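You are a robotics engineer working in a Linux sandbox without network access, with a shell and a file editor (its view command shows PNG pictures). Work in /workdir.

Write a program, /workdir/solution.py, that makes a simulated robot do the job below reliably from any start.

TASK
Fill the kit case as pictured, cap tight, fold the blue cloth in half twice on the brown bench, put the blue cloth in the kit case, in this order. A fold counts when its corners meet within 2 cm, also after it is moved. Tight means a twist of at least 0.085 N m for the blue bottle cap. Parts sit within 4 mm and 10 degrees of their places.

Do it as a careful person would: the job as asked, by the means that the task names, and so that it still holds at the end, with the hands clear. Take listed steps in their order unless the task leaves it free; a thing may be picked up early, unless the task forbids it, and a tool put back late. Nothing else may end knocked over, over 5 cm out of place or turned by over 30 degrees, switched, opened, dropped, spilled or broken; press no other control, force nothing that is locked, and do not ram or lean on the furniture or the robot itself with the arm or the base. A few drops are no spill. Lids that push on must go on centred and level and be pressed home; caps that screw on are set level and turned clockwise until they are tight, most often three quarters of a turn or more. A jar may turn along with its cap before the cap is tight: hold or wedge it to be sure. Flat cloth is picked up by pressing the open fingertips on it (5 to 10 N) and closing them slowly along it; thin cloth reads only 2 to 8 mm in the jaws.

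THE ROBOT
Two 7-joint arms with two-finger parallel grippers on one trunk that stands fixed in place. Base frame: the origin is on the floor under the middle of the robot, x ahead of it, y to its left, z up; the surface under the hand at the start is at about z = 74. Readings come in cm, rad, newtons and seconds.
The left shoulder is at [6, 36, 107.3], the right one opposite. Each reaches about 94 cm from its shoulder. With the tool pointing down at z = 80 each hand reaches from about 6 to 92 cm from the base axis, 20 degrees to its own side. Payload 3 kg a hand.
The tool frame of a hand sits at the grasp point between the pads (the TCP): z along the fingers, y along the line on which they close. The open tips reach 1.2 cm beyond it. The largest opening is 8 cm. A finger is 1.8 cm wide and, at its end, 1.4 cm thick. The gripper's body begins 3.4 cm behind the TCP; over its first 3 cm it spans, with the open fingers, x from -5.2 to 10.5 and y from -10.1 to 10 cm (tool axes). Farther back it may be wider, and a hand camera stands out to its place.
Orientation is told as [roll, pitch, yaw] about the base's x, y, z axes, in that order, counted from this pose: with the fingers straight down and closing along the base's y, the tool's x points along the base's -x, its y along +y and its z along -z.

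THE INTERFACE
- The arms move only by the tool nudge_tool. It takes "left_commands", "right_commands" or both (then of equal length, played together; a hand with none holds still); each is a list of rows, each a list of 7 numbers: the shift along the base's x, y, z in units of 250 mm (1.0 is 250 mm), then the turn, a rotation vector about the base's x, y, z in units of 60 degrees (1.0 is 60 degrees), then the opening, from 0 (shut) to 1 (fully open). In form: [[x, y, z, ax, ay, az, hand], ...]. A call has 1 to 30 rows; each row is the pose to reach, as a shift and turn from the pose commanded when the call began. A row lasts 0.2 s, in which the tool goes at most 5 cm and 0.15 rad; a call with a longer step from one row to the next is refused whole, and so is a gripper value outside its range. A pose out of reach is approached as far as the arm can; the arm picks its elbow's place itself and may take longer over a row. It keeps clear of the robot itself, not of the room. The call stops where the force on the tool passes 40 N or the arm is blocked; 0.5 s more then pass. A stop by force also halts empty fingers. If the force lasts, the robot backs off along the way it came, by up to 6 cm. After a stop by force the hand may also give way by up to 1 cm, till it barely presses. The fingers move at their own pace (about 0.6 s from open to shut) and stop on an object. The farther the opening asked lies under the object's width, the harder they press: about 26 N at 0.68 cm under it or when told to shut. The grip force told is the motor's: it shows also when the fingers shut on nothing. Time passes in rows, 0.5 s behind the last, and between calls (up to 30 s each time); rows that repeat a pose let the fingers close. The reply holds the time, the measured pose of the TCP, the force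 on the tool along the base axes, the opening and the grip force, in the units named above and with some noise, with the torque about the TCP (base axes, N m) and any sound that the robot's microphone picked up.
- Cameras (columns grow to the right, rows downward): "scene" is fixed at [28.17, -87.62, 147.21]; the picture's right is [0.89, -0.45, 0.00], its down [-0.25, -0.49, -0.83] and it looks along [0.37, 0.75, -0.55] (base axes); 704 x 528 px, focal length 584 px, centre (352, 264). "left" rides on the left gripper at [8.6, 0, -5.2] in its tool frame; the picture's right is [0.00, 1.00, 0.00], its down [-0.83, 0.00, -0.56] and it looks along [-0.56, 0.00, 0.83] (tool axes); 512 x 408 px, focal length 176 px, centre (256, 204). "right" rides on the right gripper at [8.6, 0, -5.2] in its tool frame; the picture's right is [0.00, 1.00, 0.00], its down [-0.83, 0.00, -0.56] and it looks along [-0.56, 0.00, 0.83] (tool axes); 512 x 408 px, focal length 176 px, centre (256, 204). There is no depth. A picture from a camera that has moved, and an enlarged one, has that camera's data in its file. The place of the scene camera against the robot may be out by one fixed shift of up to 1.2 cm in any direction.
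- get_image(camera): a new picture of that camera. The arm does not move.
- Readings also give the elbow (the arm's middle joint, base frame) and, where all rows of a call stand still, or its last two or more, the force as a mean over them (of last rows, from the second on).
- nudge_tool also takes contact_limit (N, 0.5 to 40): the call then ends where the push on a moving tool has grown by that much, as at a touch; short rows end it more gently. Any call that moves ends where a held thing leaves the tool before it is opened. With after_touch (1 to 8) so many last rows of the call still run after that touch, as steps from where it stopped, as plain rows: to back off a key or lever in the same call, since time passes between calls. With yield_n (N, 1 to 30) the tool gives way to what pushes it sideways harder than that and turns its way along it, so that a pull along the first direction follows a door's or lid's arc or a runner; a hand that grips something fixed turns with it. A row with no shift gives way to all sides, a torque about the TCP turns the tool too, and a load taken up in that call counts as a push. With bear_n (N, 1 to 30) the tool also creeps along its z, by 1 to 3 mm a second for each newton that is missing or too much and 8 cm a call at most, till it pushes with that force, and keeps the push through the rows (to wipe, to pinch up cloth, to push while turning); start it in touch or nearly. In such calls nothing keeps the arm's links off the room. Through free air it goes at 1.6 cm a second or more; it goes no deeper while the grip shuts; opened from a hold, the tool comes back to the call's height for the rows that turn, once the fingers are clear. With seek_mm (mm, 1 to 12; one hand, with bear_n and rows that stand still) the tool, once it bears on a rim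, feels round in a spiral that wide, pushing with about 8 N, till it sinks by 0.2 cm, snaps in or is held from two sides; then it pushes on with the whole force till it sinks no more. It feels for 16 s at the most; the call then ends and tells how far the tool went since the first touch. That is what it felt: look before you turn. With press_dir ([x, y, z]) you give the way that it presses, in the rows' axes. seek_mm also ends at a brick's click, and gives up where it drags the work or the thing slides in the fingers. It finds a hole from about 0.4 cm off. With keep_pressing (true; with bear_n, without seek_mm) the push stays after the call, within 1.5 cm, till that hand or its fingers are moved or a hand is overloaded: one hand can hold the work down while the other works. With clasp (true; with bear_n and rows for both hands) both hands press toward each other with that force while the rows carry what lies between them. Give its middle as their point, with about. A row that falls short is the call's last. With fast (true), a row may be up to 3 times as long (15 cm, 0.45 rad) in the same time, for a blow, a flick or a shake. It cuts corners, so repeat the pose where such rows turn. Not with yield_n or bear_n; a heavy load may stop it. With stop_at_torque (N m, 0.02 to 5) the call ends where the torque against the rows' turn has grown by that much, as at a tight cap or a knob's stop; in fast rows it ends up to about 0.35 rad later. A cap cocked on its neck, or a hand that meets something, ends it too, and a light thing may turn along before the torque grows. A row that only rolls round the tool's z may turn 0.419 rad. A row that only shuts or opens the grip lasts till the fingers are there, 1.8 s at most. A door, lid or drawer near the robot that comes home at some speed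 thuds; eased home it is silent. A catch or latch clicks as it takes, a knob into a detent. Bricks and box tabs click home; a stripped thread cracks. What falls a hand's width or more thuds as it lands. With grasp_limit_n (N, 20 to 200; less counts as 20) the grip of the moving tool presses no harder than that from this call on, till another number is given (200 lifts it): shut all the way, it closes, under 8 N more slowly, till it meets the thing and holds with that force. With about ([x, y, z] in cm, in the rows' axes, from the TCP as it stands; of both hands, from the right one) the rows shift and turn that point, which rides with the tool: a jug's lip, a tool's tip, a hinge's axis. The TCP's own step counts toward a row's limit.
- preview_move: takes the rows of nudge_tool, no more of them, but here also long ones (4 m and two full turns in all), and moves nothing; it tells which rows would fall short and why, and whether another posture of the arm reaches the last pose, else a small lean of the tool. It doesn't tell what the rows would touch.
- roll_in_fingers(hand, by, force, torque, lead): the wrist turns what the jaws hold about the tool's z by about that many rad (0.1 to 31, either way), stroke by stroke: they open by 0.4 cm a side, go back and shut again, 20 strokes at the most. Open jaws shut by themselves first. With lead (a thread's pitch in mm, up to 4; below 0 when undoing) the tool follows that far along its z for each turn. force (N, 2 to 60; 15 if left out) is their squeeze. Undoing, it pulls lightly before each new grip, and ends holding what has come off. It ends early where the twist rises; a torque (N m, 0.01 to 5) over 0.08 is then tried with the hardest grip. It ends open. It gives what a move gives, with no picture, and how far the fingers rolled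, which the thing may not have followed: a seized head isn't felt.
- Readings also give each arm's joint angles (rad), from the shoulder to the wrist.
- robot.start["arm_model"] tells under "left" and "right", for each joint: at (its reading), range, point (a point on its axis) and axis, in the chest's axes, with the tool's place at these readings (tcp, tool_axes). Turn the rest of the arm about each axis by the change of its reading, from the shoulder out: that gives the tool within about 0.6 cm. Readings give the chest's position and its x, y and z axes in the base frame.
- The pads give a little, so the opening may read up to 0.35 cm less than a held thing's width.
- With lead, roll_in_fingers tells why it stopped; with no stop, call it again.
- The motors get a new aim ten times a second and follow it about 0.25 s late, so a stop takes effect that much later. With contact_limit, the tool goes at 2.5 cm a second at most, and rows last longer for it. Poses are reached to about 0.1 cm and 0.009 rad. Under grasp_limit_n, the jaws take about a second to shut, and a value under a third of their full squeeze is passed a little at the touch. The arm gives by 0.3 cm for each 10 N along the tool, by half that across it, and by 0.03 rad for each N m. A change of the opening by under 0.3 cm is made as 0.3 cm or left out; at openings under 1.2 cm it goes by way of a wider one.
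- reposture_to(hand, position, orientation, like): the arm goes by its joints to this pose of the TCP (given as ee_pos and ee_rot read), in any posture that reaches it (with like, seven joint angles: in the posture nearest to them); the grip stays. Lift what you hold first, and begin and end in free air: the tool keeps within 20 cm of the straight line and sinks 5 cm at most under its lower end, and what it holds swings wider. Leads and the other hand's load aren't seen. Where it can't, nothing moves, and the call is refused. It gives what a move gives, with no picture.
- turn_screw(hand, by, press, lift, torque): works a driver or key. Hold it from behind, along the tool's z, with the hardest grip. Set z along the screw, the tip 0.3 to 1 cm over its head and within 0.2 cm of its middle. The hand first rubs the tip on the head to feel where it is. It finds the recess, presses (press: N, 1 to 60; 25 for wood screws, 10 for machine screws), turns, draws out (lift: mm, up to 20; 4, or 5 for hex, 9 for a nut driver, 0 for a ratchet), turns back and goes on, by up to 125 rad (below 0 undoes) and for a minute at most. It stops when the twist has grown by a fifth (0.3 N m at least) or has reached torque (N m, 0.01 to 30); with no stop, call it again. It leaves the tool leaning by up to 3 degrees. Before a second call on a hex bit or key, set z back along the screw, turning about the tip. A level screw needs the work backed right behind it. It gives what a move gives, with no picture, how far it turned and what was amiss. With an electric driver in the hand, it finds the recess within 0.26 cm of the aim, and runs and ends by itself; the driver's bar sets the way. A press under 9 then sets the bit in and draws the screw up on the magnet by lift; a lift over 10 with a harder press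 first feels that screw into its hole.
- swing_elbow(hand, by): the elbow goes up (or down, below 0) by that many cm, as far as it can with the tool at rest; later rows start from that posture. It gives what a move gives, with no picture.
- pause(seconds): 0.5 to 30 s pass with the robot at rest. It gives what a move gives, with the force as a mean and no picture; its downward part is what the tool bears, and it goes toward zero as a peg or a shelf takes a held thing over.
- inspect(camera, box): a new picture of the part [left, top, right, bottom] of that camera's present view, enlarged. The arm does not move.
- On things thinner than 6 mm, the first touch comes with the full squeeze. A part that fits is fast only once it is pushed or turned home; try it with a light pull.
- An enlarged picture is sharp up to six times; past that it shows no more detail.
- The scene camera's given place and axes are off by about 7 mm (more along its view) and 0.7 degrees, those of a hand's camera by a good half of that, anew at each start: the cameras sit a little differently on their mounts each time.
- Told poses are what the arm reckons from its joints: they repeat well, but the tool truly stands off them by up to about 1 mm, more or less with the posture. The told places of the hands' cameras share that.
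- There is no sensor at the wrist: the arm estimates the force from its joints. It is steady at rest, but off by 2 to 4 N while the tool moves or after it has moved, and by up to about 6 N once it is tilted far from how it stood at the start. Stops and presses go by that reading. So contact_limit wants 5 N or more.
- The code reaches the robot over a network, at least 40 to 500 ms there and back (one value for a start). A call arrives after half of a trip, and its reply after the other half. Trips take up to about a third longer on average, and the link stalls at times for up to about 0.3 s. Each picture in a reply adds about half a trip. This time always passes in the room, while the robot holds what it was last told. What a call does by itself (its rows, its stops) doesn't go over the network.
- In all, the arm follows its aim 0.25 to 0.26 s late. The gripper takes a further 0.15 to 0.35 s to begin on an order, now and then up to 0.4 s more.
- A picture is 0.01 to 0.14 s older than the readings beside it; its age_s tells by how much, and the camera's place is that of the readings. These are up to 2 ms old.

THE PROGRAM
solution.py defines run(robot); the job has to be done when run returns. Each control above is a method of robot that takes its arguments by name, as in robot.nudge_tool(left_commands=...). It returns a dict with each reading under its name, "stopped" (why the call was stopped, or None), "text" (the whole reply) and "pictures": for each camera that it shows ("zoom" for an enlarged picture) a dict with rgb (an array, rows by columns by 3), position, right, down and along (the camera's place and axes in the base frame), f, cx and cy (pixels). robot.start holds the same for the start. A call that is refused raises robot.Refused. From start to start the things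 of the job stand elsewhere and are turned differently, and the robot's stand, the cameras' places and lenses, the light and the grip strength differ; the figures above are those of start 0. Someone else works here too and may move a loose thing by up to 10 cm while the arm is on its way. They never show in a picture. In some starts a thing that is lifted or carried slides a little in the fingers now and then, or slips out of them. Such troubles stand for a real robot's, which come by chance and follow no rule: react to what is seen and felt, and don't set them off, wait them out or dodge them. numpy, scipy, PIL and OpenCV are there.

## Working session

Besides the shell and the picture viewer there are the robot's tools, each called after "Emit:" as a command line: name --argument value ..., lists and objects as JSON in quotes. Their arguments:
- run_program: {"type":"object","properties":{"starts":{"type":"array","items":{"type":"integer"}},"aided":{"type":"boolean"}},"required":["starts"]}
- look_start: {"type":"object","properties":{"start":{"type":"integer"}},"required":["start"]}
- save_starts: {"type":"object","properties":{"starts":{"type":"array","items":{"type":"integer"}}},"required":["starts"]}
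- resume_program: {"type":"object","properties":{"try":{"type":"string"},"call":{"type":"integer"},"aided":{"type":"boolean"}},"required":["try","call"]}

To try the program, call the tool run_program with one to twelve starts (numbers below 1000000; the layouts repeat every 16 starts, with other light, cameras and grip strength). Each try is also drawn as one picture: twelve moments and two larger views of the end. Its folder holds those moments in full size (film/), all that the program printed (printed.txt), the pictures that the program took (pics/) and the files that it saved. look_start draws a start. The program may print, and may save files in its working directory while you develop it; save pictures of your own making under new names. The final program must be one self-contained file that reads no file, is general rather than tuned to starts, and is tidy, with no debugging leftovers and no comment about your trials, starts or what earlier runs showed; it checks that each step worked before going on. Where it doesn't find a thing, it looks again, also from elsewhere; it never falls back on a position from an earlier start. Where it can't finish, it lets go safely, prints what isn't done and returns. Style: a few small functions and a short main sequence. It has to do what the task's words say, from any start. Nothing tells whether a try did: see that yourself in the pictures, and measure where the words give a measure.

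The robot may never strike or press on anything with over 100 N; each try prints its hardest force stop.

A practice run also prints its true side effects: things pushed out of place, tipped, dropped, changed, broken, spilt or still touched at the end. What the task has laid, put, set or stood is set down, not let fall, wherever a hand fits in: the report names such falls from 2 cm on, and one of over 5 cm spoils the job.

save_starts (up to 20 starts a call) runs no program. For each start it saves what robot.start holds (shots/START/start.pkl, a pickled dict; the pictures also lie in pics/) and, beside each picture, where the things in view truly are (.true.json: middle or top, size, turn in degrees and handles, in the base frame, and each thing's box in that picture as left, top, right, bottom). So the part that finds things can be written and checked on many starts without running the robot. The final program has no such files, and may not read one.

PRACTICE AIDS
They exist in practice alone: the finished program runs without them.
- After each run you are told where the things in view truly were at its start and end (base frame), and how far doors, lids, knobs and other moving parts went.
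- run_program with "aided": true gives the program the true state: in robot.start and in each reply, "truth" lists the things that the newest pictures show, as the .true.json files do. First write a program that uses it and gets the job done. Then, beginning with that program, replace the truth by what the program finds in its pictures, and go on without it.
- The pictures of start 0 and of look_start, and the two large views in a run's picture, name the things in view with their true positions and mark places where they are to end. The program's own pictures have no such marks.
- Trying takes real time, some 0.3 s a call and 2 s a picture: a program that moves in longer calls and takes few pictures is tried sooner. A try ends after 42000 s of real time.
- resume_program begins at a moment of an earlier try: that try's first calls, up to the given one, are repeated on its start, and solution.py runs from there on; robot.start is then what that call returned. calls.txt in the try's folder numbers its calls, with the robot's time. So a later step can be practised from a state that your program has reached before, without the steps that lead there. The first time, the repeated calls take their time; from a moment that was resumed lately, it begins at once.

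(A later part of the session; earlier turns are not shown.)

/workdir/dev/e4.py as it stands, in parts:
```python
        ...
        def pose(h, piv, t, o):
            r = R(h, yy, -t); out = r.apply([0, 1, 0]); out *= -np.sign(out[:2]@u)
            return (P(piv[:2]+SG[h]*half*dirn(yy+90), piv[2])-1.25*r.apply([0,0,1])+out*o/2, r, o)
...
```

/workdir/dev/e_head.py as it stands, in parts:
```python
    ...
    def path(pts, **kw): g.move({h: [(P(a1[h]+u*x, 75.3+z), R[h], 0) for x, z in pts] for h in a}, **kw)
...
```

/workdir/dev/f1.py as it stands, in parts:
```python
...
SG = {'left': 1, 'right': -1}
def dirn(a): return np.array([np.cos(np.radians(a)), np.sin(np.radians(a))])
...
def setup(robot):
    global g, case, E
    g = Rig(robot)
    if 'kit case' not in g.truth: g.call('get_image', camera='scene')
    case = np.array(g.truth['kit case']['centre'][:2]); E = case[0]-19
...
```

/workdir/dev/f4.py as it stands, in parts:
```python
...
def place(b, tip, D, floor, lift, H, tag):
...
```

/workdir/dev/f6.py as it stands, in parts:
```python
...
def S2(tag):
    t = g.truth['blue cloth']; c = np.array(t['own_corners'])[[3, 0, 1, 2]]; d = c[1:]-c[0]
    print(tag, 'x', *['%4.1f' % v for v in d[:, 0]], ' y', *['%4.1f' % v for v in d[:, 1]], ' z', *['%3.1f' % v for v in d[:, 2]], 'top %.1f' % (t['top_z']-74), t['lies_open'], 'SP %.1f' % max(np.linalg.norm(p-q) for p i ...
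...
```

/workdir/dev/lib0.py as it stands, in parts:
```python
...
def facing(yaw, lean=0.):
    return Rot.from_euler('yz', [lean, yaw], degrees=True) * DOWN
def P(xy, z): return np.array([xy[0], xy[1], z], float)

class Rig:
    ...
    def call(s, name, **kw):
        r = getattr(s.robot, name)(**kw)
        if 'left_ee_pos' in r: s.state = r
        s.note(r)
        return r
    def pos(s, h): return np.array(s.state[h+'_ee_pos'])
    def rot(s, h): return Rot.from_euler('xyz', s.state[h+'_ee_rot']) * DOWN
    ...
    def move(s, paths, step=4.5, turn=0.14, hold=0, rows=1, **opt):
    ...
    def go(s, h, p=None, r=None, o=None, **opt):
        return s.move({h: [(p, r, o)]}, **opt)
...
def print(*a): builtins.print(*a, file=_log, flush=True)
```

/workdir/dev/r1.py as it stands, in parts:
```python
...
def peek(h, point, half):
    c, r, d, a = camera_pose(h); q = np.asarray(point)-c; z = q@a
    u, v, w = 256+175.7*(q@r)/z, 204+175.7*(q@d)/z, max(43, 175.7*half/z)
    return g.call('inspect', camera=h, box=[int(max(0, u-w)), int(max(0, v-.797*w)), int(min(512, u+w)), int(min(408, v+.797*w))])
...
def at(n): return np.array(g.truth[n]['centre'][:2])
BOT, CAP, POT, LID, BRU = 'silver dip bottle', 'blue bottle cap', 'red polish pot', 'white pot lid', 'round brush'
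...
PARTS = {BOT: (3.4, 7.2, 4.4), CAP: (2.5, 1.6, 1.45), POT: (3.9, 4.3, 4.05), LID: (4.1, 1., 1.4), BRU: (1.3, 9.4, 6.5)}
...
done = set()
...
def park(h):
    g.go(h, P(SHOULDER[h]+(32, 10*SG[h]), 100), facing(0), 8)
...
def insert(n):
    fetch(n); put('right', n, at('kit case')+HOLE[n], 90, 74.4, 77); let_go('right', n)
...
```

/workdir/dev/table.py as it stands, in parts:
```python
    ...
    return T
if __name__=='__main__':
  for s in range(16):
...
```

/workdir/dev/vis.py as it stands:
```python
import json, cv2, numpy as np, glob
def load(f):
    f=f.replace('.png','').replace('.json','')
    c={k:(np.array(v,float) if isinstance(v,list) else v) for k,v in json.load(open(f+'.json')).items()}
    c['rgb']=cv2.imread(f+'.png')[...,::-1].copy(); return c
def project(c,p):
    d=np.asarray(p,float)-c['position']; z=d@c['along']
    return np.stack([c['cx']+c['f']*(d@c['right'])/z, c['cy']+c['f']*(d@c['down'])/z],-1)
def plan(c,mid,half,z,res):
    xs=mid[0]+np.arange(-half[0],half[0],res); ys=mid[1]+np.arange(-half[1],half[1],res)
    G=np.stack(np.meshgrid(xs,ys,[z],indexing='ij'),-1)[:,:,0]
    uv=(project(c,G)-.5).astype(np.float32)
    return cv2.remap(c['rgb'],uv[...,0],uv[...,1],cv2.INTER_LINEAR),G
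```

View /workdir/tmp/a.png

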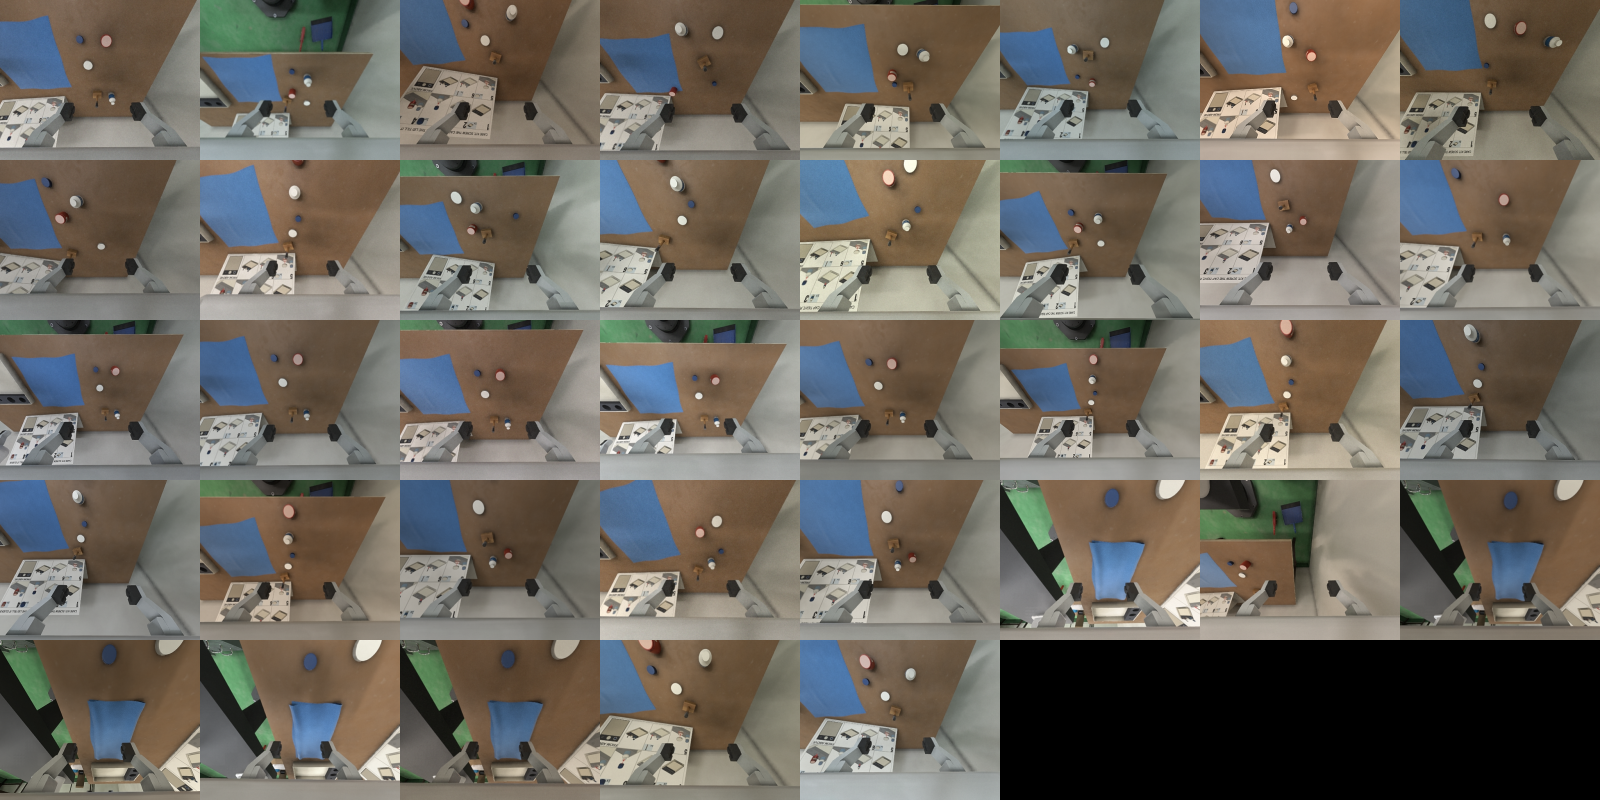

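```bash
cd /workdir/dev; cat > e15.py <<'E'
import pickle
def run(robot):
    setup(robot); D = []
    def keep(tag, h, r): D.append((tag, h, list(r['pictures'].values())[0], dict(g.truth), g.pos(h), g.rot(h).as_matrix()))
    for h in SG: keep('start', h, {'pictures': {h: robot.start['pictures'][h]}})
    g.move({h: [(P((46, 32*SG[h]), 104), facing(0), 8)] for h in SG})
    for h in SG: keep('survey', h, g.call('inspect', camera=h, box=[96, 0, 416, 255]))
    g.go('left', P(case+(18, 58), 104)); keep('survey', 'left', g.call('inspect', camera='left', box=[96, 0, 416, 255]))
    n = min((CAP, POT, LID), key=lambda n: abs(at(n)[0]-case[0]) if n in g.truth else 99)
    for h, m, tag, half in (('right', case+(10.35, 0), 'foam', 13), ('left', at(n), n, 6)):
        for yaw, f, z in ((0, 6, 91), (90, 1, 91), (0, -6, 91), (-90, 1, 91), (-45, -3, 97)):
            g.go(h, P(m+f*dirn(yaw), z), facing(yaw))
            keep('cal '+tag, h, g.call('inspect', camera=h, box=[96, 0, 416, 255]) if h == 'right' else peek(h, P(m, 76), half))
    park('right'); h = 'left'
    for n in PARTS:
        if n in g.truth:
            g.go(h, P(at(n), 89), facing(0)); keep('near '+n, h, peek(h, P(at(n), 74+PARTS[n][1]/2), 7))
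    pickle.dump(D, open('data.pkl', 'wb'))
E
cat lib0.py f1.py f6.py r1.py e15.py > ../solution.py
```

```text
(no output)
```

Emit:
run_program --starts '[193,195,197,198,199,200,202,204,206,207]' --aided true

```text
start 193: the program ran to its end; ended at 43 s after 36 calls; force stops 0; side effects: none; picture: runs/033_start193/film.png
truly, at the start (base frame, cm): silver dip bottle middle [55.4, 30.1, 77.6], turned 78.0 degrees; red polish pot middle [65.5, 22.0, 76.1], turned 85.0 degrees; round brush middle [71.9, 18.4, 79.2], turned 70.0 degrees; blue bottle cap middle [52.2, 22.5, 74.8], turned 43.0 degrees; white pot lid middle [76.3, 31.2, 74.5], turned -166.0 degrees; blue cloth middle [60.6, -1.2, 74.0], its own corners [[44.3, 13.9, 74.1], [45.5, -16.3, 74.1], [75.9, -15.7, 74.1], [74.7, 14.5, 74.1]], 100% lying open; brown bench top [79.0, -2.0, 74.0], turned -90.0 degrees; kit case top [61.0, -32.0, 74.4], turned -90.0 degrees; kit case middle [64.0, -32.0, 75.5], turned -90.0 degrees; brush block middle [71.9, 18.4, 75.2], turned -110.0 degrees; care kit leaflet middle [99.2, -2.7, 87.3], turned -89.0 degrees
truly, at the end (base frame, cm): silver dip bottle middle [55.4, 30.1, 77.6], turned 78.0 degrees; red polish pot middle [65.5, 22.0, 76.1], turned 85.0 degrees; round brush middle [71.9, 18.4, 79.2], turned 70.0 degrees; blue bottle cap middle [52.2, 22.5, 74.8], turned 43.0 degrees; white pot lid middle [76.3, 31.2, 74.5], turned -166.0 degrees; blue cloth middle [60.6, -1.2, 74.0], its own corners [[44.3, 13.9, 74.1], [45.5, -16.3, 74.1], [75.9, -15.7, 74.1], [74.7, 14.5, 74.1]], 100% lying open; brown bench top [79.0, -2.0, 74.0], turned -90.0 degrees; kit case top [61.0, -32.0, 74.4], turned -90.0 degrees; brush block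 middle [71.9, 18.4, 75.2], turned -110.0 degrees; care kit leaflet middle [99.2, -2.7, 87.3], turned -89.0 degrees; kit case middle [64.0, -32.0, 75.5], turned -90.0 degrees

start 195: the program ran to its end; ended at 52 s after 36 calls; force stops 0; side effects: none; picture: runs/033_start195/film.png
truly, at the start (base frame, cm): silver dip bottle middle [39.7, 26.0, 77.6], turned 147.0 degrees; red polish pot middle [69.7, 16.3, 76.2], turned 85.0 degrees; round brush middle [51.9, 34.3, 79.2], turned 119.0 degrees; blue bottle cap middle [64.9, 40.7, 74.8], turned 70.0 degrees; white pot lid middle [40.7, 39.2, 74.5], turned 68.0 degrees; blue cloth middle [57.2, 5.3, 74.0], its own corners [[40.7, 20.2, 74.1], [42.4, -10.0, 74.1], [72.7, -9.0, 74.1], [71.1, 21.2, 74.1]], 100% lying open; brown bench top [64.0, 3.0, 74.0], turned -90.0 degrees; kit case top [46.0, -27.0, 74.4], turned -90.0 degrees; care kit leaflet middle [83.7, -9.0, 87.3], turned -94.0 degrees; kit case middle [49.0, -27.0, 75.5], turned -90.0 degrees; brush block middle [51.9, 34.3, 75.2], turned -61.0 degrees
truly, at the end (base frame, cm): silver dip bottle middle [39.7, 26.0, 77.6], turned 147.0 degrees; red polish pot middle [69.7, 16.3, 76.2], turned 85.0 degrees; round brush middle [51.9, 34.3, 79.2], turned 119.0 degrees; blue bottle cap middle [64.9, 40.7, 74.8], turned 70.0 degrees; white pot lid middle [40.7, 39.2, 74.5], turned 68.0 degrees; blue cloth middle [57.2, 5.3, 74.0], its own corners [[40.7, 20.2, 74.1], [42.4, -10.0, 74.1], [72.7, -9.0, 74.1], [71.1, 21.2, 74.1]], 100% lying open; brown bench top [64.0, 3.0, 74.0], turned -90.0 degrees; kit case top [46.0, -27.0, 74.4], turned -90.0 degrees; brush block middle [51.9, 34.3, 75.2], turned -61.0 degrees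; kit case middle [49.0, -27.0, 75.5], turned -90.0 degrees

start 197: the program ran to its end; ended at 49 s after 36 calls; force stops 0; side effects: none; picture: runs/033_start197/film.png
truly, at the start (base frame, cm): silver dip bottle middle [51.9, 21.6, 77.6], turned 180.0 degrees; red polish pot middle [71.7, 29.1, 76.1], turned -112.0 degrees; round brush middle [54.9, 28.2, 79.2], turned 83.0 degrees; blue bottle cap middle [68.2, 20.0, 74.8], turned -161.0 degrees; white pot lid middle [49.5, 36.3, 74.5], turned -71.0 degrees; blue cloth middle [60.0, -1.9, 74.0], its own corners [[43.7, 13.2, 74.1], [45.0, -17.1, 74.1], [75.3, -16.3, 74.1], [74.1, 13.9, 74.1]], 100% lying open; brown bench top [69.0, -2.0, 74.0], turned -90.0 degrees; kit case top [51.0, -32.0, 74.4], turned -90.0 degrees; brush block middle [54.9, 28.2, 75.2], turned -97.0 degrees; kit case middle [54.0, -32.0, 75.5], turned -90.0 degrees; care kit leaflet middle [88.3, 3.5, 87.3], turned -96.0 degrees
truly, at the end (base frame, cm): silver dip bottle middle [51.9, 21.6, 77.6], turned 180.0 degrees; red polish pot middle [71.7, 29.1, 76.1], turned -112.0 degrees; round brush middle [54.9, 28.2, 79.2], turned 83.0 degrees; blue bottle cap middle [68.2, 20.0, 74.8], turned -161.0 degrees; white pot lid middle [49.5, 36.3, 74.5], turned -71.0 degrees; blue cloth middle [60.0, -1.9, 74.0], its own corners [[43.7, 13.2, 74.1], [45.0, -17.1, 74.1], [75.3, -16.3, 74.1], [74.1, 13.9, 74.1]], 100% lying open; brown bench top [69.0, -2.0, 74.0], turned -90.0 degrees; kit case top [51.0, -32.0, 74.4], turned -90.0 degrees; brush block middle [54.9, 28.2, 75.2], turned -97.0 degrees; kit case middle [54.0, -32.0, 75.5], turned -90.0 degrees; care kit leaflet middle [88.3, 3.5, 87.3],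 turned -96.0 degrees

start 198: the program ran to its end; ended at 44 s after 36 calls; force stops 0; side effects: none; picture: runs/033_start198/film.png
truly, at the start (base frame, cm): silver dip bottle middle [42.4, 17.3, 77.6], turned 95.0 degrees; red polish pot middle [47.6, 25.9, 76.1], turned 19.0 degrees; round brush middle [65.8, 28.8, 79.2], turned 113.0 degrees; blue bottle cap middle [33.7, 19.5, 74.8], turned 112.0 degrees; white pot lid middle [74.7, 17.6, 74.5], turned -156.0 degrees; blue cloth middle [42.4, -1.1, 74.0], its own corners [[26.3, 14.2, 74.1], [27.2, -16.0, 74.1], [57.5, -15.8, 74.1], [56.7, 14.5, 74.1]], 100% lying open; brown bench top [59.0, -2.0, 74.0], turned -90.0 degrees; kit case top [41.0, -32.0, 74.4], turned -90.0 degrees; care kit leaflet middle [77.3, -9.7, 87.3], turned -85.0 degrees; brush block middle [65.8, 28.8, 75.2], turned -67.0 degrees; kit case middle [44.0, -32.0, 75.5], turned -90.0 degrees
truly, at the end (base frame, cm): silver dip bottle middle [42.4, 17.3, 77.6], turned 95.0 degrees; red polish pot middle [47.6, 25.9, 76.1], turned 19.0 degrees; round brush middle [65.8, 28.8, 79.2], turned 113.0 degrees; blue bottle cap middle [33.7, 19.5, 74.8], turned 112.0 degrees; white pot lid middle [74.7, 17.6, 74.5], turned -156.0 degrees; blue cloth middle [42.4, -1.1, 74.0], its own corners [[26.3, 14.2, 74.1], [27.2, -16.0, 74.1], [57.5, -15.8, 74.1], [56.7, 14.5, 74.1]], 100% lying open; brown bench top [59.0, -2.0, 74.0], turned -90.0 degrees; kit case top [41.0, -32.0, 74.4], turned -90.0 degrees; brush block middle [65.8, 28.8, 75.2], turned -67.0 degrees; kit case middle [44.0, -32.0, 75.5], turned -90.0 degrees; care kit leaflet middle [77.5, -9.7, 87.3], turned -86.0 degrees

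start 199: the program ran to its end; ended at 48 s after 36 calls; force stops 0; side effects: none; picture: runs/033_start199/film.png
truly, at the start (base frame, cm): silver dip bottle middle [37.9, 48.3, 77.6], turned 138.0 degrees; red polish pot middle [33.7, 35.4, 76.1], turned 39.0 degrees; round brush middle [59.0, 23.6, 79.2], turned 81.0 degrees; blue bottle cap middle [48.4, 21.5, 74.8], turned -63.0 degrees; white pot lid middle [31.5, 24.7, 74.5], turned -101.0 degrees; blue cloth middle [36.0, 3.5, 74.0], its own corners [[19.8, 18.6, 74.1], [20.9, -11.6, 74.1], [51.3, -11.0, 74.1], [50.1, 19.2, 74.1]], 100% lying open; brown bench top [54.0, 3.0, 74.0], turned -90.0 degrees; kit case top [36.0, -27.0, 74.4], turned -90.0 degrees; care kit leaflet middle [76.8, -5.4, 87.3], turned -91.0 degrees; brush block middle [59.0, 23.6, 75.2], turned -99.0 degrees; kit case middle [39.0, -27.0, 75.5], turned -90.0 degrees
truly, at the end (base frame, cm): silver dip bottle middle [37.9, 48.3, 77.6], turned 138.0 degrees; red polish pot middle [33.7, 35.4, 76.1], turned 39.0 degrees; round brush middle [59.0, 23.6, 79.2], turned 81.0 degrees; blue bottle cap middle [48.4, 21.5, 74.8], turned -63.0 degrees; white pot lid middle [31.5, 24.7, 74.5], turned -101.0 degrees; blue cloth middle [36.0, 3.5, 74.0], its own corners [[19.8, 18.6, 74.1], [20.9, -11.6, 74.1], [51.3, -11.0, 74.1], [50.1, 19.2, 74.1]], 100% lying open; brown bench top [54.0, 3.0, 74.0], turned -90.0 degrees; kit case top [36.0, -27.0, 74.4], turned -90.0 degrees; brush block middle [59.0, 23.6, 75.2], turned -99.0 degrees; kit case middle [39.0, -27.0, 75.5], turned -90.0 degrees; care kit leaflet middle [76.8, -5.4, 87.3], turned -91.0 degrees

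start 200: the program ran to its end; ended at 44 s after 36 calls; force stops 0; side effects: none; picture: runs/033_start200/film.png
truly, at the start (base frame, cm): silver dip bottle middle [47.5, 26.4, 77.6], turned -97.0 degrees; red polish pot middle [53.3, 19.0, 76.1], turned 121.0 degrees; round brush middle [74.3, 18.1, 79.2], turned 71.0 degrees; blue bottle cap middle [42.1, 16.7, 74.8], turned 82.0 degrees; white pot lid middle [69.8, 35.3, 74.5], turned 95.0 degrees; blue cloth middle [56.9, -2.9, 74.0], its own corners [[41.0, 12.6, 74.1], [41.5, -17.7, 74.1], [71.9, -17.7, 74.1], [71.4, 12.5, 74.1]], 100% lying open; brown bench top [69.0, -2.0, 74.0], turned -90.0 degrees; kit case top [51.0, -32.0, 74.4], turned -90.0 degrees; kit case middle [54.0, -32.0, 75.5], turned -90.0 degrees; brush block middle [74.3, 18.1, 75.2], turned -109.0 degrees; care kit leaflet middle [87.7, -13.6, 87.3], turned -102.0 degrees
truly, at the end (base frame, cm): silver dip bottle middle [47.5, 26.4, 77.6], turned -97.0 degrees; red polish pot middle [53.3, 19.0, 76.1], turned 121.0 degrees; round brush middle [74.3, 18.1, 79.2], turned 71.0 degrees; blue bottle cap middle [42.1, 16.7, 74.8], turned 82.0 degrees; white pot lid middle [69.8, 35.3, 74.5], turned 95.0 degrees; blue cloth middle [56.9, -2.9, 74.0], its own corners [[41.0, 12.6, 74.1], [41.5, -17.7, 74.1], [71.9, -17.7, 74.1], [71.4, 12.5, 74.1]], 100% lying open; brown bench top [69.0, -2.0, 74.0], turned -90.0 degrees; kit case top [51.0, -32.0, 74.4], turned -90.0 degrees; brush block middle [74.3, 18.1, 75.2], turned -109.0 degrees; care kit leaflet middle [87.7, -13.6, 87.3], turned -102.0 degrees; kit case middle [54.0, -32.0, 75.5], turned -90.0 degrees

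start 202: the program ran to its end; ended at 51 s after 36 calls; force stops 0; side effects: none; picture: runs/033_start202/film.png
truly, at the start (base frame, cm): silver dip bottle middle [39.0, 36.7, 77.6], turned -144.0 degrees; red polish pot middle [48.9, 32.5, 76.1], turned -74.0 degrees; round brush middle [51.5, 39.3, 79.2], turned 96.0 degrees; blue bottle cap middle [42.9, 53.5, 74.8], turned 52.0 degrees; white pot lid middle [35.7, 28.6, 74.5], turned -115.0 degrees; blue cloth middle [53.0, 6.7, 74.0], its own corners [[36.9, 22.0, 74.1], [37.7, -8.2, 74.1], [68.1, -8.0, 74.1], [67.3, 22.2, 74.1]], 100% lying open; brown bench top [64.0, 8.0, 74.0], turned -90.0 degrees; kit case top [46.0, -22.0, 74.4], turned -90.0 degrees; brush block middle [51.5, 39.3, 75.2], turned -84.0 degrees; kit case middle [49.0, -22.0, 75.5], turned -90.0 degrees; care kit leaflet middle [82.1, 19.5, 87.3], turned -103.0 degrees
truly, at the end (base frame, cm): silver dip bottle middle [39.0, 36.7, 77.6], turned -144.0 degrees; red polish pot middle [48.9, 32.5, 76.1], turned -74.0 degrees; round brush middle [51.5, 39.3, 79.2], turned 96.0 degrees; blue bottle cap middle [42.9, 53.5, 74.8], turned 52.0 degrees; white pot lid middle [35.7, 28.6, 74.5], turned -115.0 degrees; blue cloth middle [53.0, 6.7, 74.0], its own corners [[36.9, 22.0, 74.1], [37.7, -8.2, 74.1], [68.1, -8.0, 74.1], [67.3, 22.2, 74.1]], 100% lying open; brown bench top [64.0, 8.0, 74.0], turned -90.0 degrees; kit case top [46.0, -22.0, 74.4], turned -90.0 degrees; brush block middle [51.5, 39.3, 75.2], turned -84.0 degrees; care kit leaflet middle [82.1, 19.5, 87.3], turned -103.0 degrees; kit case middle [49.0, -22.0, 75.5], turned -90.0 degrees

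start 204: the program ran to its end; ended at 39 s after 36 calls; force stops 0; side effects: none; picture: runs/033_start204/film.png
truly, at the start (base frame, cm): silver dip bottle middle [64.6, 27.8, 77.6], turned -18.0 degrees; red polish pot middle [48.7, 21.5, 76.1], turned 161.0 degrees; round brush middle [70.7, 20.5, 79.2], turned 67.0 degrees; blue bottle cap middle [58.5, 32.6, 74.8], turned -101.0 degrees; white pot lid middle [44.9, 28.4, 74.5], turned -148.0 degrees; blue cloth middle [49.7, -7.0, 74.0], its own corners [[31.3, 5.4, 74.1], [37.2, -24.3, 74.1], [67.1, -18.9, 74.1], [61.2, 10.8, 74.1]], 100% lying open; brown bench top [64.0, -7.0, 74.0], turned -90.0 degrees; kit case top [46.0, -37.0, 74.4], turned -90.0 degrees; brush block middle [70.7, 20.5, 75.2], turned -113.0 degrees; kit case middle [49.0, -37.0, 75.5], turned -90.0 degrees; care kit leaflet middle [84.4, -12.4, 87.3], turned -87.0 degrees
truly, at the end (base frame, cm): silver dip bottle middle [64.6, 27.8, 77.6], turned -18.0 degrees; red polish pot middle [48.7, 21.5, 76.1], turned 161.0 degrees; round brush middle [70.7, 20.5, 79.2], turned 67.0 degrees; blue bottle cap middle [58.5, 32.6, 74.8], turned -101.0 degrees; white pot lid middle [44.9, 28.4, 74.5], turned -148.0 degrees; blue cloth middle [49.7, -7.0, 74.0], its own corners [[31.3, 5.4, 74.1], [37.2, -24.3, 74.1], [67.1, -18.9, 74.1], [61.2, 10.8, 74.1]], 100% lying open; brown bench top [64.0, -7.0, 74.0], turned -90.0 degrees; kit case top [46.0, -37.0, 74.4], turned -90.0 degrees; brush block middle [70.7, 20.5, 75.2], turned -113.0 degrees; kit case middle [49.0, -37.0, 75.5], turned -90.0 degrees; care kit leaflet middle [84.4, -12.4, 87.3], turned -87.0 degrees

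start 206: the program ran to its end; ended at 42 s after 36 calls; force stops 0; side effects: none; picture: runs/033_start206/film.png
truly, at the start (base frame, cm): silver dip bottle middle [62.8, 29.0, 77.6], turned -15.0 degrees; red polish pot middle [58.5, 36.8, 76.1], turned 176.0 degrees; round brush middle [51.1, 27.1, 79.2], turned 98.0 degrees; blue bottle cap middle [31.4, 29.9, 74.8], turned -59.0 degrees; white pot lid middle [40.1, 24.7, 74.5], turned -43.0 degrees; blue cloth middle [43.3, 0.8, 74.0], its own corners [[28.4, 17.2, 74.1], [27.0, -13.0, 74.1], [57.3, -15.0, 74.1], [58.7, 15.2, 74.1]], 100% lying open; brown bench top [54.0, -2.0, 74.0], turned -90.0 degrees; kit case top [36.0, -32.0, 74.4], turned -90.0 degrees; care kit leaflet middle [70.1, -4.0, 87.3], turned -90.0 degrees; brush block middle [51.1, 27.1, 75.2], turned -82.0 degrees; kit case middle [39.0, -32.0, 75.5], turned -90.0 degrees
truly, at the end (base frame, cm): silver dip bottle middle [62.8, 29.0, 77.6], turned -15.0 degrees; red polish pot middle [58.5, 36.8, 76.1], turned 176.0 degrees; round brush middle [51.1, 27.1, 79.2], turned 98.0 degrees; blue bottle cap middle [31.4, 29.9, 74.8], turned -59.0 degrees; white pot lid middle [40.1, 24.7, 74.5], turned -43.0 degrees; blue cloth middle [43.3, 0.8, 74.0], its own corners [[28.4, 17.2, 74.1], [27.0, -13.0, 74.1], [57.3, -15.0, 74.1], [58.7, 15.2, 74.1]], 100% lying open; brown bench top [54.0, -2.0, 74.0], turned -90.0 degrees; kit case top [36.0, -32.0, 74.4], turned -90.0 degrees; brush block middle [51.1, 27.1, 75.2], turned -82.0 degrees; kit case middle [39.0, -32.0, 75.5], turned -90.0 degrees; care kit leaflet middle [70.1, -4.0, 87.3], turned -90.0 degrees

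start 207: the program ran to its end; ended at 54 s after 36 calls; force stops 0; side effects: none; picture: runs/033_start207/film.png
truly, at the start (base frame, cm): silver dip bottle middle [58.3, 35.1, 77.6], turned 6.0 degrees; red polish pot middle [40.8, 33.1, 76.1], turned 111.0 degrees; round brush middle [58.0, 19.9, 79.2], turned 88.0 degrees; blue bottle cap middle [33.4, 16.9, 74.8], turned -130.0 degrees; white pot lid middle [25.6, 20.6, 74.5], turned 136.0 degrees; blue cloth middle [41.8, -2.0, 74.0], its own corners [[24.9, 12.4, 74.1], [27.4, -17.7, 74.1], [57.7, -15.8, 74.1], [55.2, 14.3, 74.1]], 100% lying open; brown bench top [54.0, -2.0, 74.0], turned -90.0 degrees; kit case top [36.0, -32.0, 74.4], turned -90.0 degrees; brush block middle [58.0, 19.9, 75.2], turned -92.0 degrees; care kit leaflet middle [73.2, -14.8, 87.3], turned -95.0 degrees; kit case middle [39.0, -32.0, 75.5], turned -90.0 degrees
truly, at the end (base frame, cm): silver dip bottle middle [58.3, 35.1, 77.6], turned 6.0 degrees; red polish pot middle [40.8, 33.1, 76.1], turned 111.0 degrees; round brush middle [58.0, 19.9, 79.2], turned 88.0 degrees; blue cloth middle [41.8, -2.0, 74.0], its own corners [[24.9, 12.4, 74.1], [27.4, -17.7, 74.1], [57.7, -15.8, 74.1], [55.2, 14.3, 74.1]], 100% lying open; brown bench top [54.0, -2.0, 74.0], turned -90.0 degrees; kit case top [36.0, -32.0, 74.4], turned -90.0 degrees; brush block middle [58.0, 19.9, 75.2], turned -92.0 degrees; kit case middle [39.0, -32.0, 75.5], turned -90.0 degrees; care kit leaflet middle [73.2, -14.8, 87.3], turned -95.0 degrees
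```

```bash
cd /workdir; cat > dev/t1.py <<'E'
import sys,pickle; sys.path.insert(0,'/workdir/dev')
from vis import *
rows=[]
for s in (195,197,204):
    D=pickle.load(open(f'/workdir/runs/033_start{s}/data.pkl','rb'))
    grey={d[1]:np.median(d[2]['rgb'][388:404,150:360].reshape(-1,3),0) for d in D if d[0]=='start'}
    A=[];B=[]
    for tag,h,c,T,p,R in D:
        if tag.startswith('near') or (tag=='cal foam' and not A):
            f=cv2.GaussianBlur(c['rgb'].astype(np.float32),(0,0),1.)
            l=np.log((f+2)/(grey[h]+2)); a=l[...,0]-l[...,1]; b=l[...,2]-l[...,1]
            A.append(cv2.resize(c['rgb'][...,::-1],(266,212),interpolation=cv2.INTER_AREA))
            B.append(cv2.resize(cv2.applyColorMap(np.clip((a-b+.4)/1.4*255,0,255).astype(np.uint8),cv2.COLORMAP_TURBO),(266,212)))
    rows+=[np.hstack(A),np.hstack(B)]
cv2.imwrite('/workdir/tmp/a.png',np.vstack(rows))
E
python3 dev/t1.py
```

```text
(no output)
```

View /workdir/tmp/a.png

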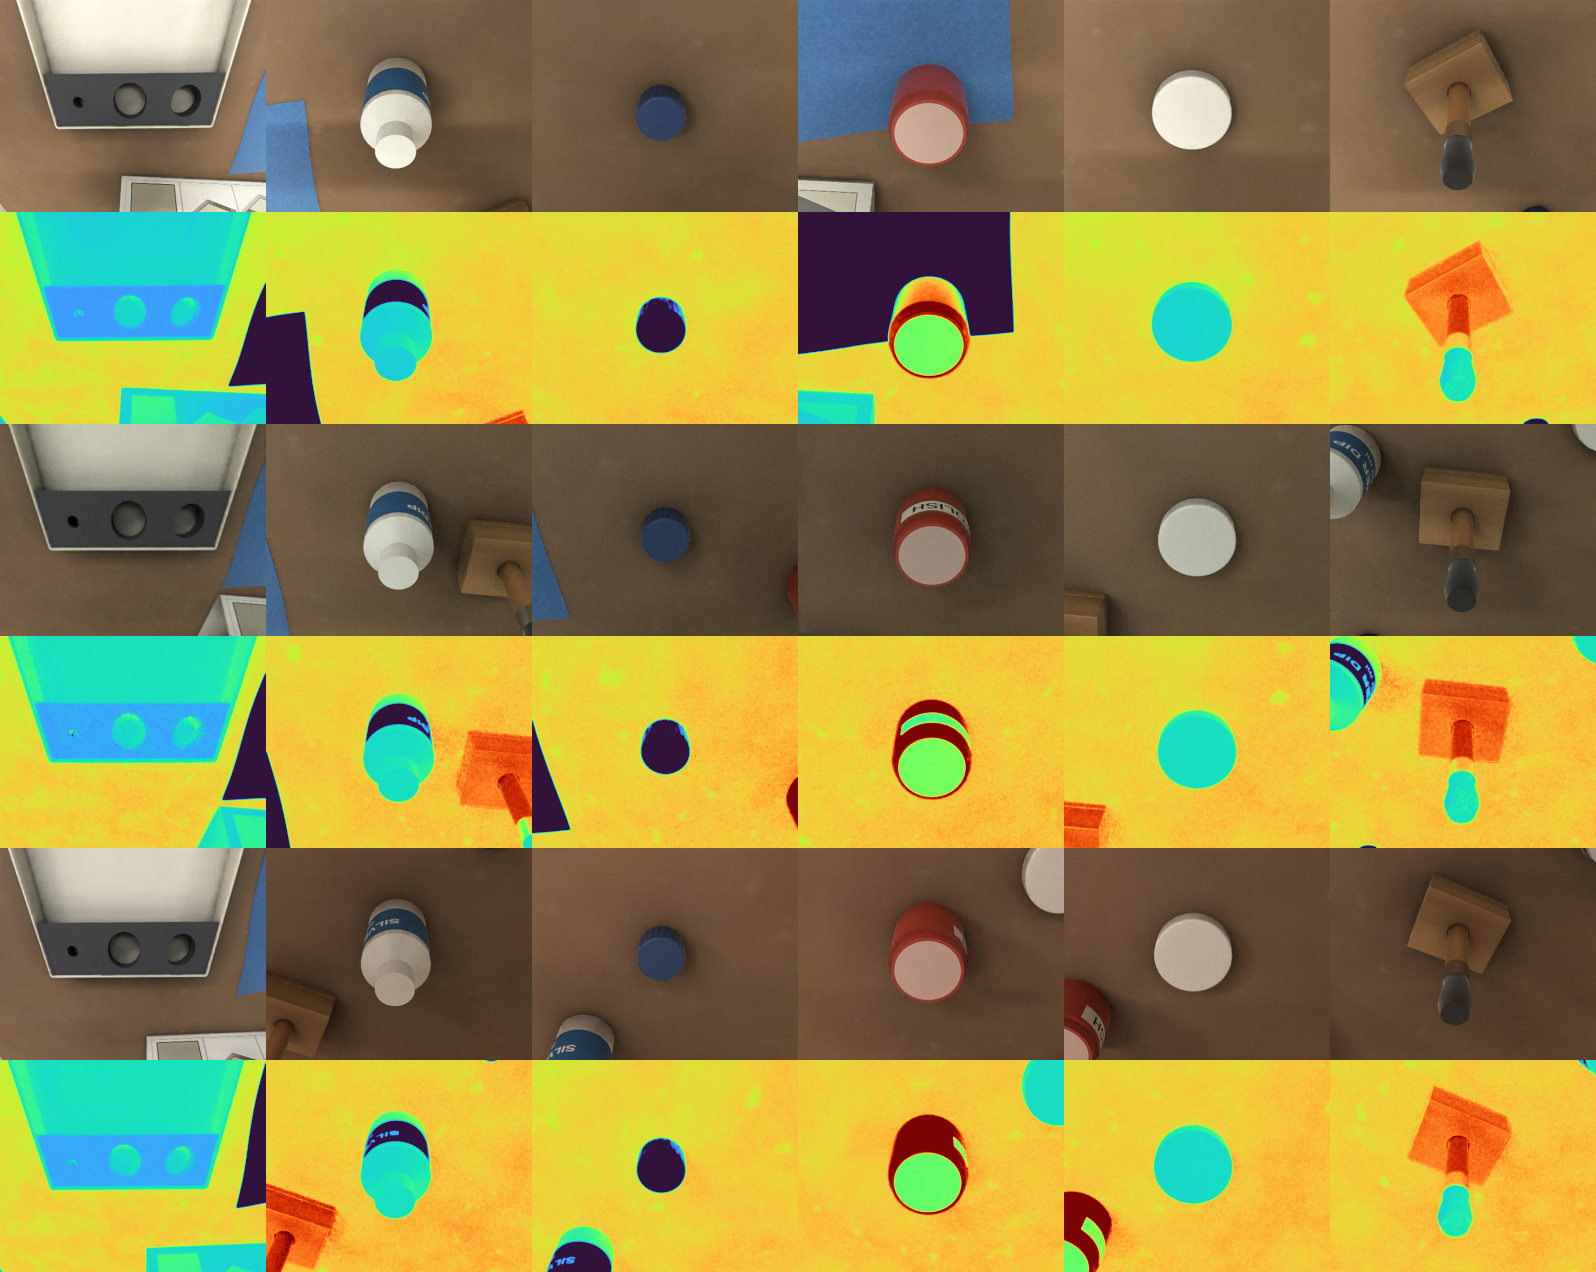

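```bash
mkdir -p /workdir/src; cd /workdir/src; cat > a_head.py <<'E'
"""Fill the care kit case, fold the blue cloth twice and lay it in the case.

Lengths are in cm and angles in degrees, in the base frame, unless a name says otherwise.
"""
from collections import namedtuple

import cv2
import numpy as np
from scipy.optimize import least_squares
from scipy.spatial.transform import Rotation

X, Y, Z = np.eye(3)
SIDE = {"left": 1, "right": -1}
BENCH, FLOOR, RIM = 74.0, 74.4, 77.0  # heights of the bench top and of the case's floor and rim
TIP = 1.2                             # fingertips beyond the tool point
HOVER = 89.0                          # tool height for close looks and for travel


class Failed(Exception):
    """A step could not be done."""


# ---------------------------------------------------------------- geometry

def unit(v):
    return v / np.linalg.norm(v)


def at(p, z):
    return np.array([p[0], p[1], z], float)


def gap(p, q):
    return np.hypot(p[0] - q[0], p[1] - q[1])


def way(angle):
    return np.array([np.cos(np.radians(angle)), np.sin(np.radians(angle)), 0.0])


def bearing(v):
    return np.degrees(np.arctan2(v[1], v[0]))


def spin(axis, angle):
    return Rotation.from_rotvec(np.radians(angle) * axis)


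def facing(yaw):
    """Fingers straight down, the camera looking along way(yaw), the jaws closing across it."""
    return spin(Z, yaw) * spin(Y, 180)


def shoulder(hand):
    return np.array([6.0, 36.0 * SIDE[hand], 0.0])


def lathe(*rings):
    """Points on a round body, given as (height, radius) pairs."""
    return np.array([z * Z + r * way(a) for z, r in rings for a in range(0, 360, 10)])


def block(dx, dy, low, high):
    return np.array([(x, y, z) for x in (-dx, dx) for y in (-dy, dy) for z in (low, high)])


# grip: height of the tool point over the foot; shape: the piece of the thing that has the colour.
Thing = namedtuple("Thing", "width height grip colour shape")
THINGS = {
    "bottle": Thing(3.4, 7.2, 4.4, "white", lathe((4.5, 1.7), (5.0, 1.7), (7.2, 0.9))),
    "cap": Thing(2.5, 1.6, 1.45, "navy", lathe((0.1, 1.22), (1.6, 1.22))),
    "pot": Thing(3.9, 4.3, 4.05, "red", lathe((0.1, 1.95), (3.6, 1.95), (4.3, 1.8))),
    "lid": Thing(4.05, 1.0, 1.4, "white", lathe((0.2, 2.03), (1.0, 2.03))),
    "brush": Thing(1.25, 9.4, 6.5, "black", lathe((7.2, 0.6), (8.3, 0.75), (9.4, 0.55))),
    "foam": Thing(6.0, 3.0, None, "black", block(3.0, 10.35, 0.4, 3.0)),
}
E
cat > b_see.py <<'E'


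# ---------------------------------------------------------------- seeing

RAYS = np.array([way(a)[:2] for a in range(0, 360, 15)]).T


class View:
    """One picture with its camera; colours are taken relative to the gripper's grey."""

    def __init__(self, picture, grey, mount):
        self.f, self.centre = picture["f"], np.array([picture["cx"], picture["cy"]])
        self.told = np.array(picture["position"]), np.array([picture[k] for k in ("right", "down", "along")])
        self.remount(mount)
        rgb = (cv2.GaussianBlur(np.float32(picture["rgb"]), (0, 0), 0.9) + 2) / (grey + 2)
        red, green, blue = np.moveaxis(np.log(rgb), 2, 0)
        self.warm, self.purple = red - blue, red + blue - 2 * green
        self.brown = (self.warm > 0.3) & (abs(self.purple) < 0.13)
        self.light = rgb[..., 1] / (np.median(rgb[self.brown, 1]) if self.brown.mean() > 0.05 else 0.55)

    def remount(self, mount):
        """Apply a correction (shift, then turn in degrees) given in the camera's own axes."""
        self.eye = self.told[0] + mount[:3] @ self.told[1]
        self.axes = Rotation.from_rotvec(np.radians(mount[3:])).as_matrix() @ self.told[1]

    def pixel(self, points):
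        local = (points - self.eye) @ self.axes.T
        return self.centre + self.f * local[..., :2] / np.maximum(local[..., 2:], 1e-3)

    def point(self, pixels, z):
        ray = (pixels - self.centre) / self.f @ self.axes[:2] + self.axes[2]
        return self.eye + ray * (z - self.eye[2]) / np.minimum(ray[..., 2:], -1e-3)

    def sample(self, layer, points):
        """The layer's values at these points; nan outside the picture."""
        u, v = np.moveaxis(np.floor(self.pixel(points)).astype(int), -1, 0)
        inside = (u >= 0) & (v >= 0) & (u < layer.shape[1]) & (v < layer.shape[0])
        return np.where(inside, layer[v * inside, u * inside], np.nan)

    def mask(self, colour):
        warm, purple, light = self.warm, self.purple, self.light
        return {"white": (warm > -0.2) & (warm < 0.27) & (light > 0.9),
                "black": (warm > -0.3) & (warm < 0.22) & (light < 1.15),
                "navy": (warm < -0.05) & (purple > 0.04) & (light < 1.1),
                "blue": (warm < -0.15) & (purple > -0.3),
                "red": (warm > 0.05) & ((purple > 0.22) | (purple > 0.07) & (light > 1.3))}[colour]

    def outlines(self, colour):
        mask = cv2.morphologyEx(np.uint8(self.mask(colour)), cv2.MORPH_OPEN, np.ones((3, 3), np.uint8))
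        found, _ = cv2.findContours(mask, cv2.RETR_LIST, cv2.CHAIN_APPROX_NONE)
        return [c[:, 0] + 0.5 for c in found if cv2.contourArea(c, oriented=True) < -15]

    def misfit(self, outline, points):
        """How far (cm) the points' silhouette stands out from the outline, in each direction."""
        scale = (points.mean(0) - self.eye) @ self.axes[2] / self.f
        return ((self.pixel(points) @ RAYS).max(0) - (outline @ RAYS).max(0) - 0.5) * scale


Sighting = namedtuple("Sighting", "error place yaw view outline")


def standing(name, pose):
    return spin(Z, pose[2]).apply(THINGS[name].shape) + at(pose, BENCH)


def fit(view, name, outline):
    """The upright pose on the bench that best explains the outline."""
    start = at(view.point(outline.mean(0), BENCH + THINGS[name].shape[:, 2].mean()), 0)
    if abs(view.misfit(outline, standing(name, start)).mean()) > 1.0:
        return None
    best = least_squares(lambda p: np.r_[view.misfit(outline, standing(name, p)), p[2] / 1000], start,
                         loss="soft_l1", f_scale=0.03)
    return Sighting(np.sqrt(np.mean(best.fun ** 2)), at(best.x, BENCH), best.x[2], view, outline)


def plausible(name, seen):
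    """Does the outline fit, has it bench or cloth around it, and is a blue label there only on the bottle?"""
    view, thing = seen.view, THINGS[name]
    distance = np.linalg.norm(seen.place - view.eye)
    if seen.error > 0.05 + 0.004 * distance + 0.02 * thing.width or distance > 75:
        return False
    if name == "foam":
        return True
    around = seen.place + lathe((thing.shape[:, 2].mean(), thing.width / 2 + 2))
    label = view.sample(view.mask("blue"), seen.place + lathe((2, 1.6), (3, 1.6))) == 1
    foot = view.sample(view.mask("blue"), seen.place + lathe((0, 3))) == 1
    if name == "bottle" and label.mean() < 0.1 or name == "lid" and label.mean() > 0.05 + foot.mean():
        return False
    return np.mean(view.sample(view.brown | view.mask("blue"), around) == 1) > 0.5


def spot(view, name, near=None):
    """The best sighting of the thing in this view, or None."""
    fits = [fit(view, name, outline) for outline in view.outlines(THINGS[name].colour)]
    good = [s for s in fits if s and plausible(name, s)]
    return min(good, key=lambda s: s.error + (0 if near is None else 0.01 * gap(s.place, near)), default=None)


def solve_mount(name, sightings):
    """The camera correction that makes several sightings of one thing agree, and what misfit is left."""
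    def residuals(p):
        for s in sightings:
            s.view.remount(p[:6])
        misfits = [s.view.misfit(s.outline, standing(name, p[6:9])) + p[9] for s in sightings]
        return np.r_[np.concatenate(misfits), 0.04 * p[:6], p[8] / 1000]
    start = np.r_[np.zeros(6), sightings[0].place[:2], sightings[0].yaw, 0]
    best = least_squares(residuals, start, loss="soft_l1", f_scale=0.03)
    return best.x[:6], np.sqrt(np.mean(best.fun ** 2))
E
cat > ../dev/t2.py <<'E'
import sys,pickle,glob,time
exec(open('/workdir/src/a_head.py').read()+open('/workdir/src/b_see.py').read())
np.set_printoptions(precision=2,suppress=True,linewidth=200)
def tr(T,n):
    if n=='foam': return np.array(T['kit case']['centre'])+10.35*X
    return np.array([v for k,v in T.items() if k.split()[-1]==n][0]['centre'])
near={}
for f in sorted(glob.glob('/workdir/runs/033_*/data.pkl')):
    D=pickle.load(open(f,'rb')); T=D[-1][3]
    grey={d[1]:np.median(d[2]['rgb'][388:404,150:360].reshape(-1,3),0) for d in D if d[0]=='start'}
    M={}; print(f[-12:-9],end=' ')
    for h in SIDE:
        cal=[d for d in D if d[0].startswith('cal') and d[1]==h]; n=cal[0][0].split()[-1]
        S=[spot(View(d[2],grey[h],np.zeros(6)),n) for d in cal]; S=[s for s in S if s]
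        M[h],e=solve_mount(n,S); S2=[fit(s.view,n,s.outline) for s in S]; P=np.array([s.place-tr(T,n) for s in S2])[:,:2]
        near.setdefault(n,[]).extend(S2)
        print(n,len(S),'%.2f'%max(s.error for s in S),M[h],'%.3f'%e,P.mean(0),P.std(0),end=' | ')
    print(); out=[]
    for tag,h,c,_,p,R in D:
        v=View(c,grey[h],M[h])
        if tag=='survey':
            for n in (['foam'] if h=='right' else list(THINGS)[:5]):
                s=spot(v,n); out.append('-' if s is None else '%.1f'%gap(s.place,tr(T,n)))
            out.append('|')
        if tag.startswith('near'):
            n=tag.split()[-1]; s=spot(v,n); out.append(n+(' -' if s is None else '%s e%.2f'%((s.place-tr(T,n))[:2],s.error)))
            if s: near.setdefault(n,[]).append(s._replace(place=at(tr(T,n),BENCH)))
    print('    ',*out)
E
python3 ../dev/t2.py
```

```text
193 pot 5 0.09 [-0.2  -0.19  0.06  0.82 -0.29  0.  ] 0.024 [-0.04  0.03] [0.01 0.01] | Traceback (most recent call last):
  File "/workdir/src/../dev/t2.py", line 15, in <module>
    M[h],e=solve_mount(n,S); S2=[fit(s.view,n,s.outline) for s in S]; P=np.array([s.place-tr(T,n) for s in S2])[:,:2]
           ~~~~~~~~~~~^^^^^
  File "<string>", line 182, in solve_mount
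IndexError: list index out of range
```

```bash
cd /workdir/src; cat > ../dev/t3.py <<'E'
import sys,pickle,glob,time
exec(open('/workdir/src/a_head.py').read()+open('/workdir/src/b_see.py').read())
np.set_printoptions(precision=2,suppress=True,linewidth=200)
def draw(c,v,names,W=400):
    im=c['rgb'][...,::-1].copy()
    for n in names:
        for o in v.outlines(THINGS[n].colour):
            cv2.polylines(im,[o.astype(np.int32)],True,(0,255,255),1)
            s=fit(v,n,o)
            if s and s.error<.8:
                cv2.polylines(im,[cv2.convexHull(v.pixel(standing(n,at(s.place,s.yaw))).astype(np.int32))],True,(0,255,0) if plausible(n,s) else (0,0,255),1)
                cv2.putText(im,'%s %.2f'%(n,s.error),tuple(o.max(0).astype(int).tolist()),0,.5,(255,255,255),1)
    return cv2.resize(im,(W,W*408//512),interpolation=cv2.INTER_AREA)
if __name__=='__main__':
    ims=[]
    for s in (193,195):
        D=pickle.load(open(f'/workdir/runs/033_start{s}/data.pkl','rb'))
        grey={d[1]:np.median(d[2]['rgb'][388:404,150:360].reshape(-1,3),0) for d in D if d[0]=='start'}
        for i in (5,6,7,15,16,17,18,19):
            tag,h,c=D[i][:3]; ims.append(draw(c,View(c,grey[h],np.zeros(6)),[tag.split()[-1]]))
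    cv2.imwrite('/workdir/tmp/a.png',np.vstack([np.hstack(ims[i:i+4]) for i in range(0,16,4)]))
E
python3 ../dev/t3.py
```

```text
(no output)
```

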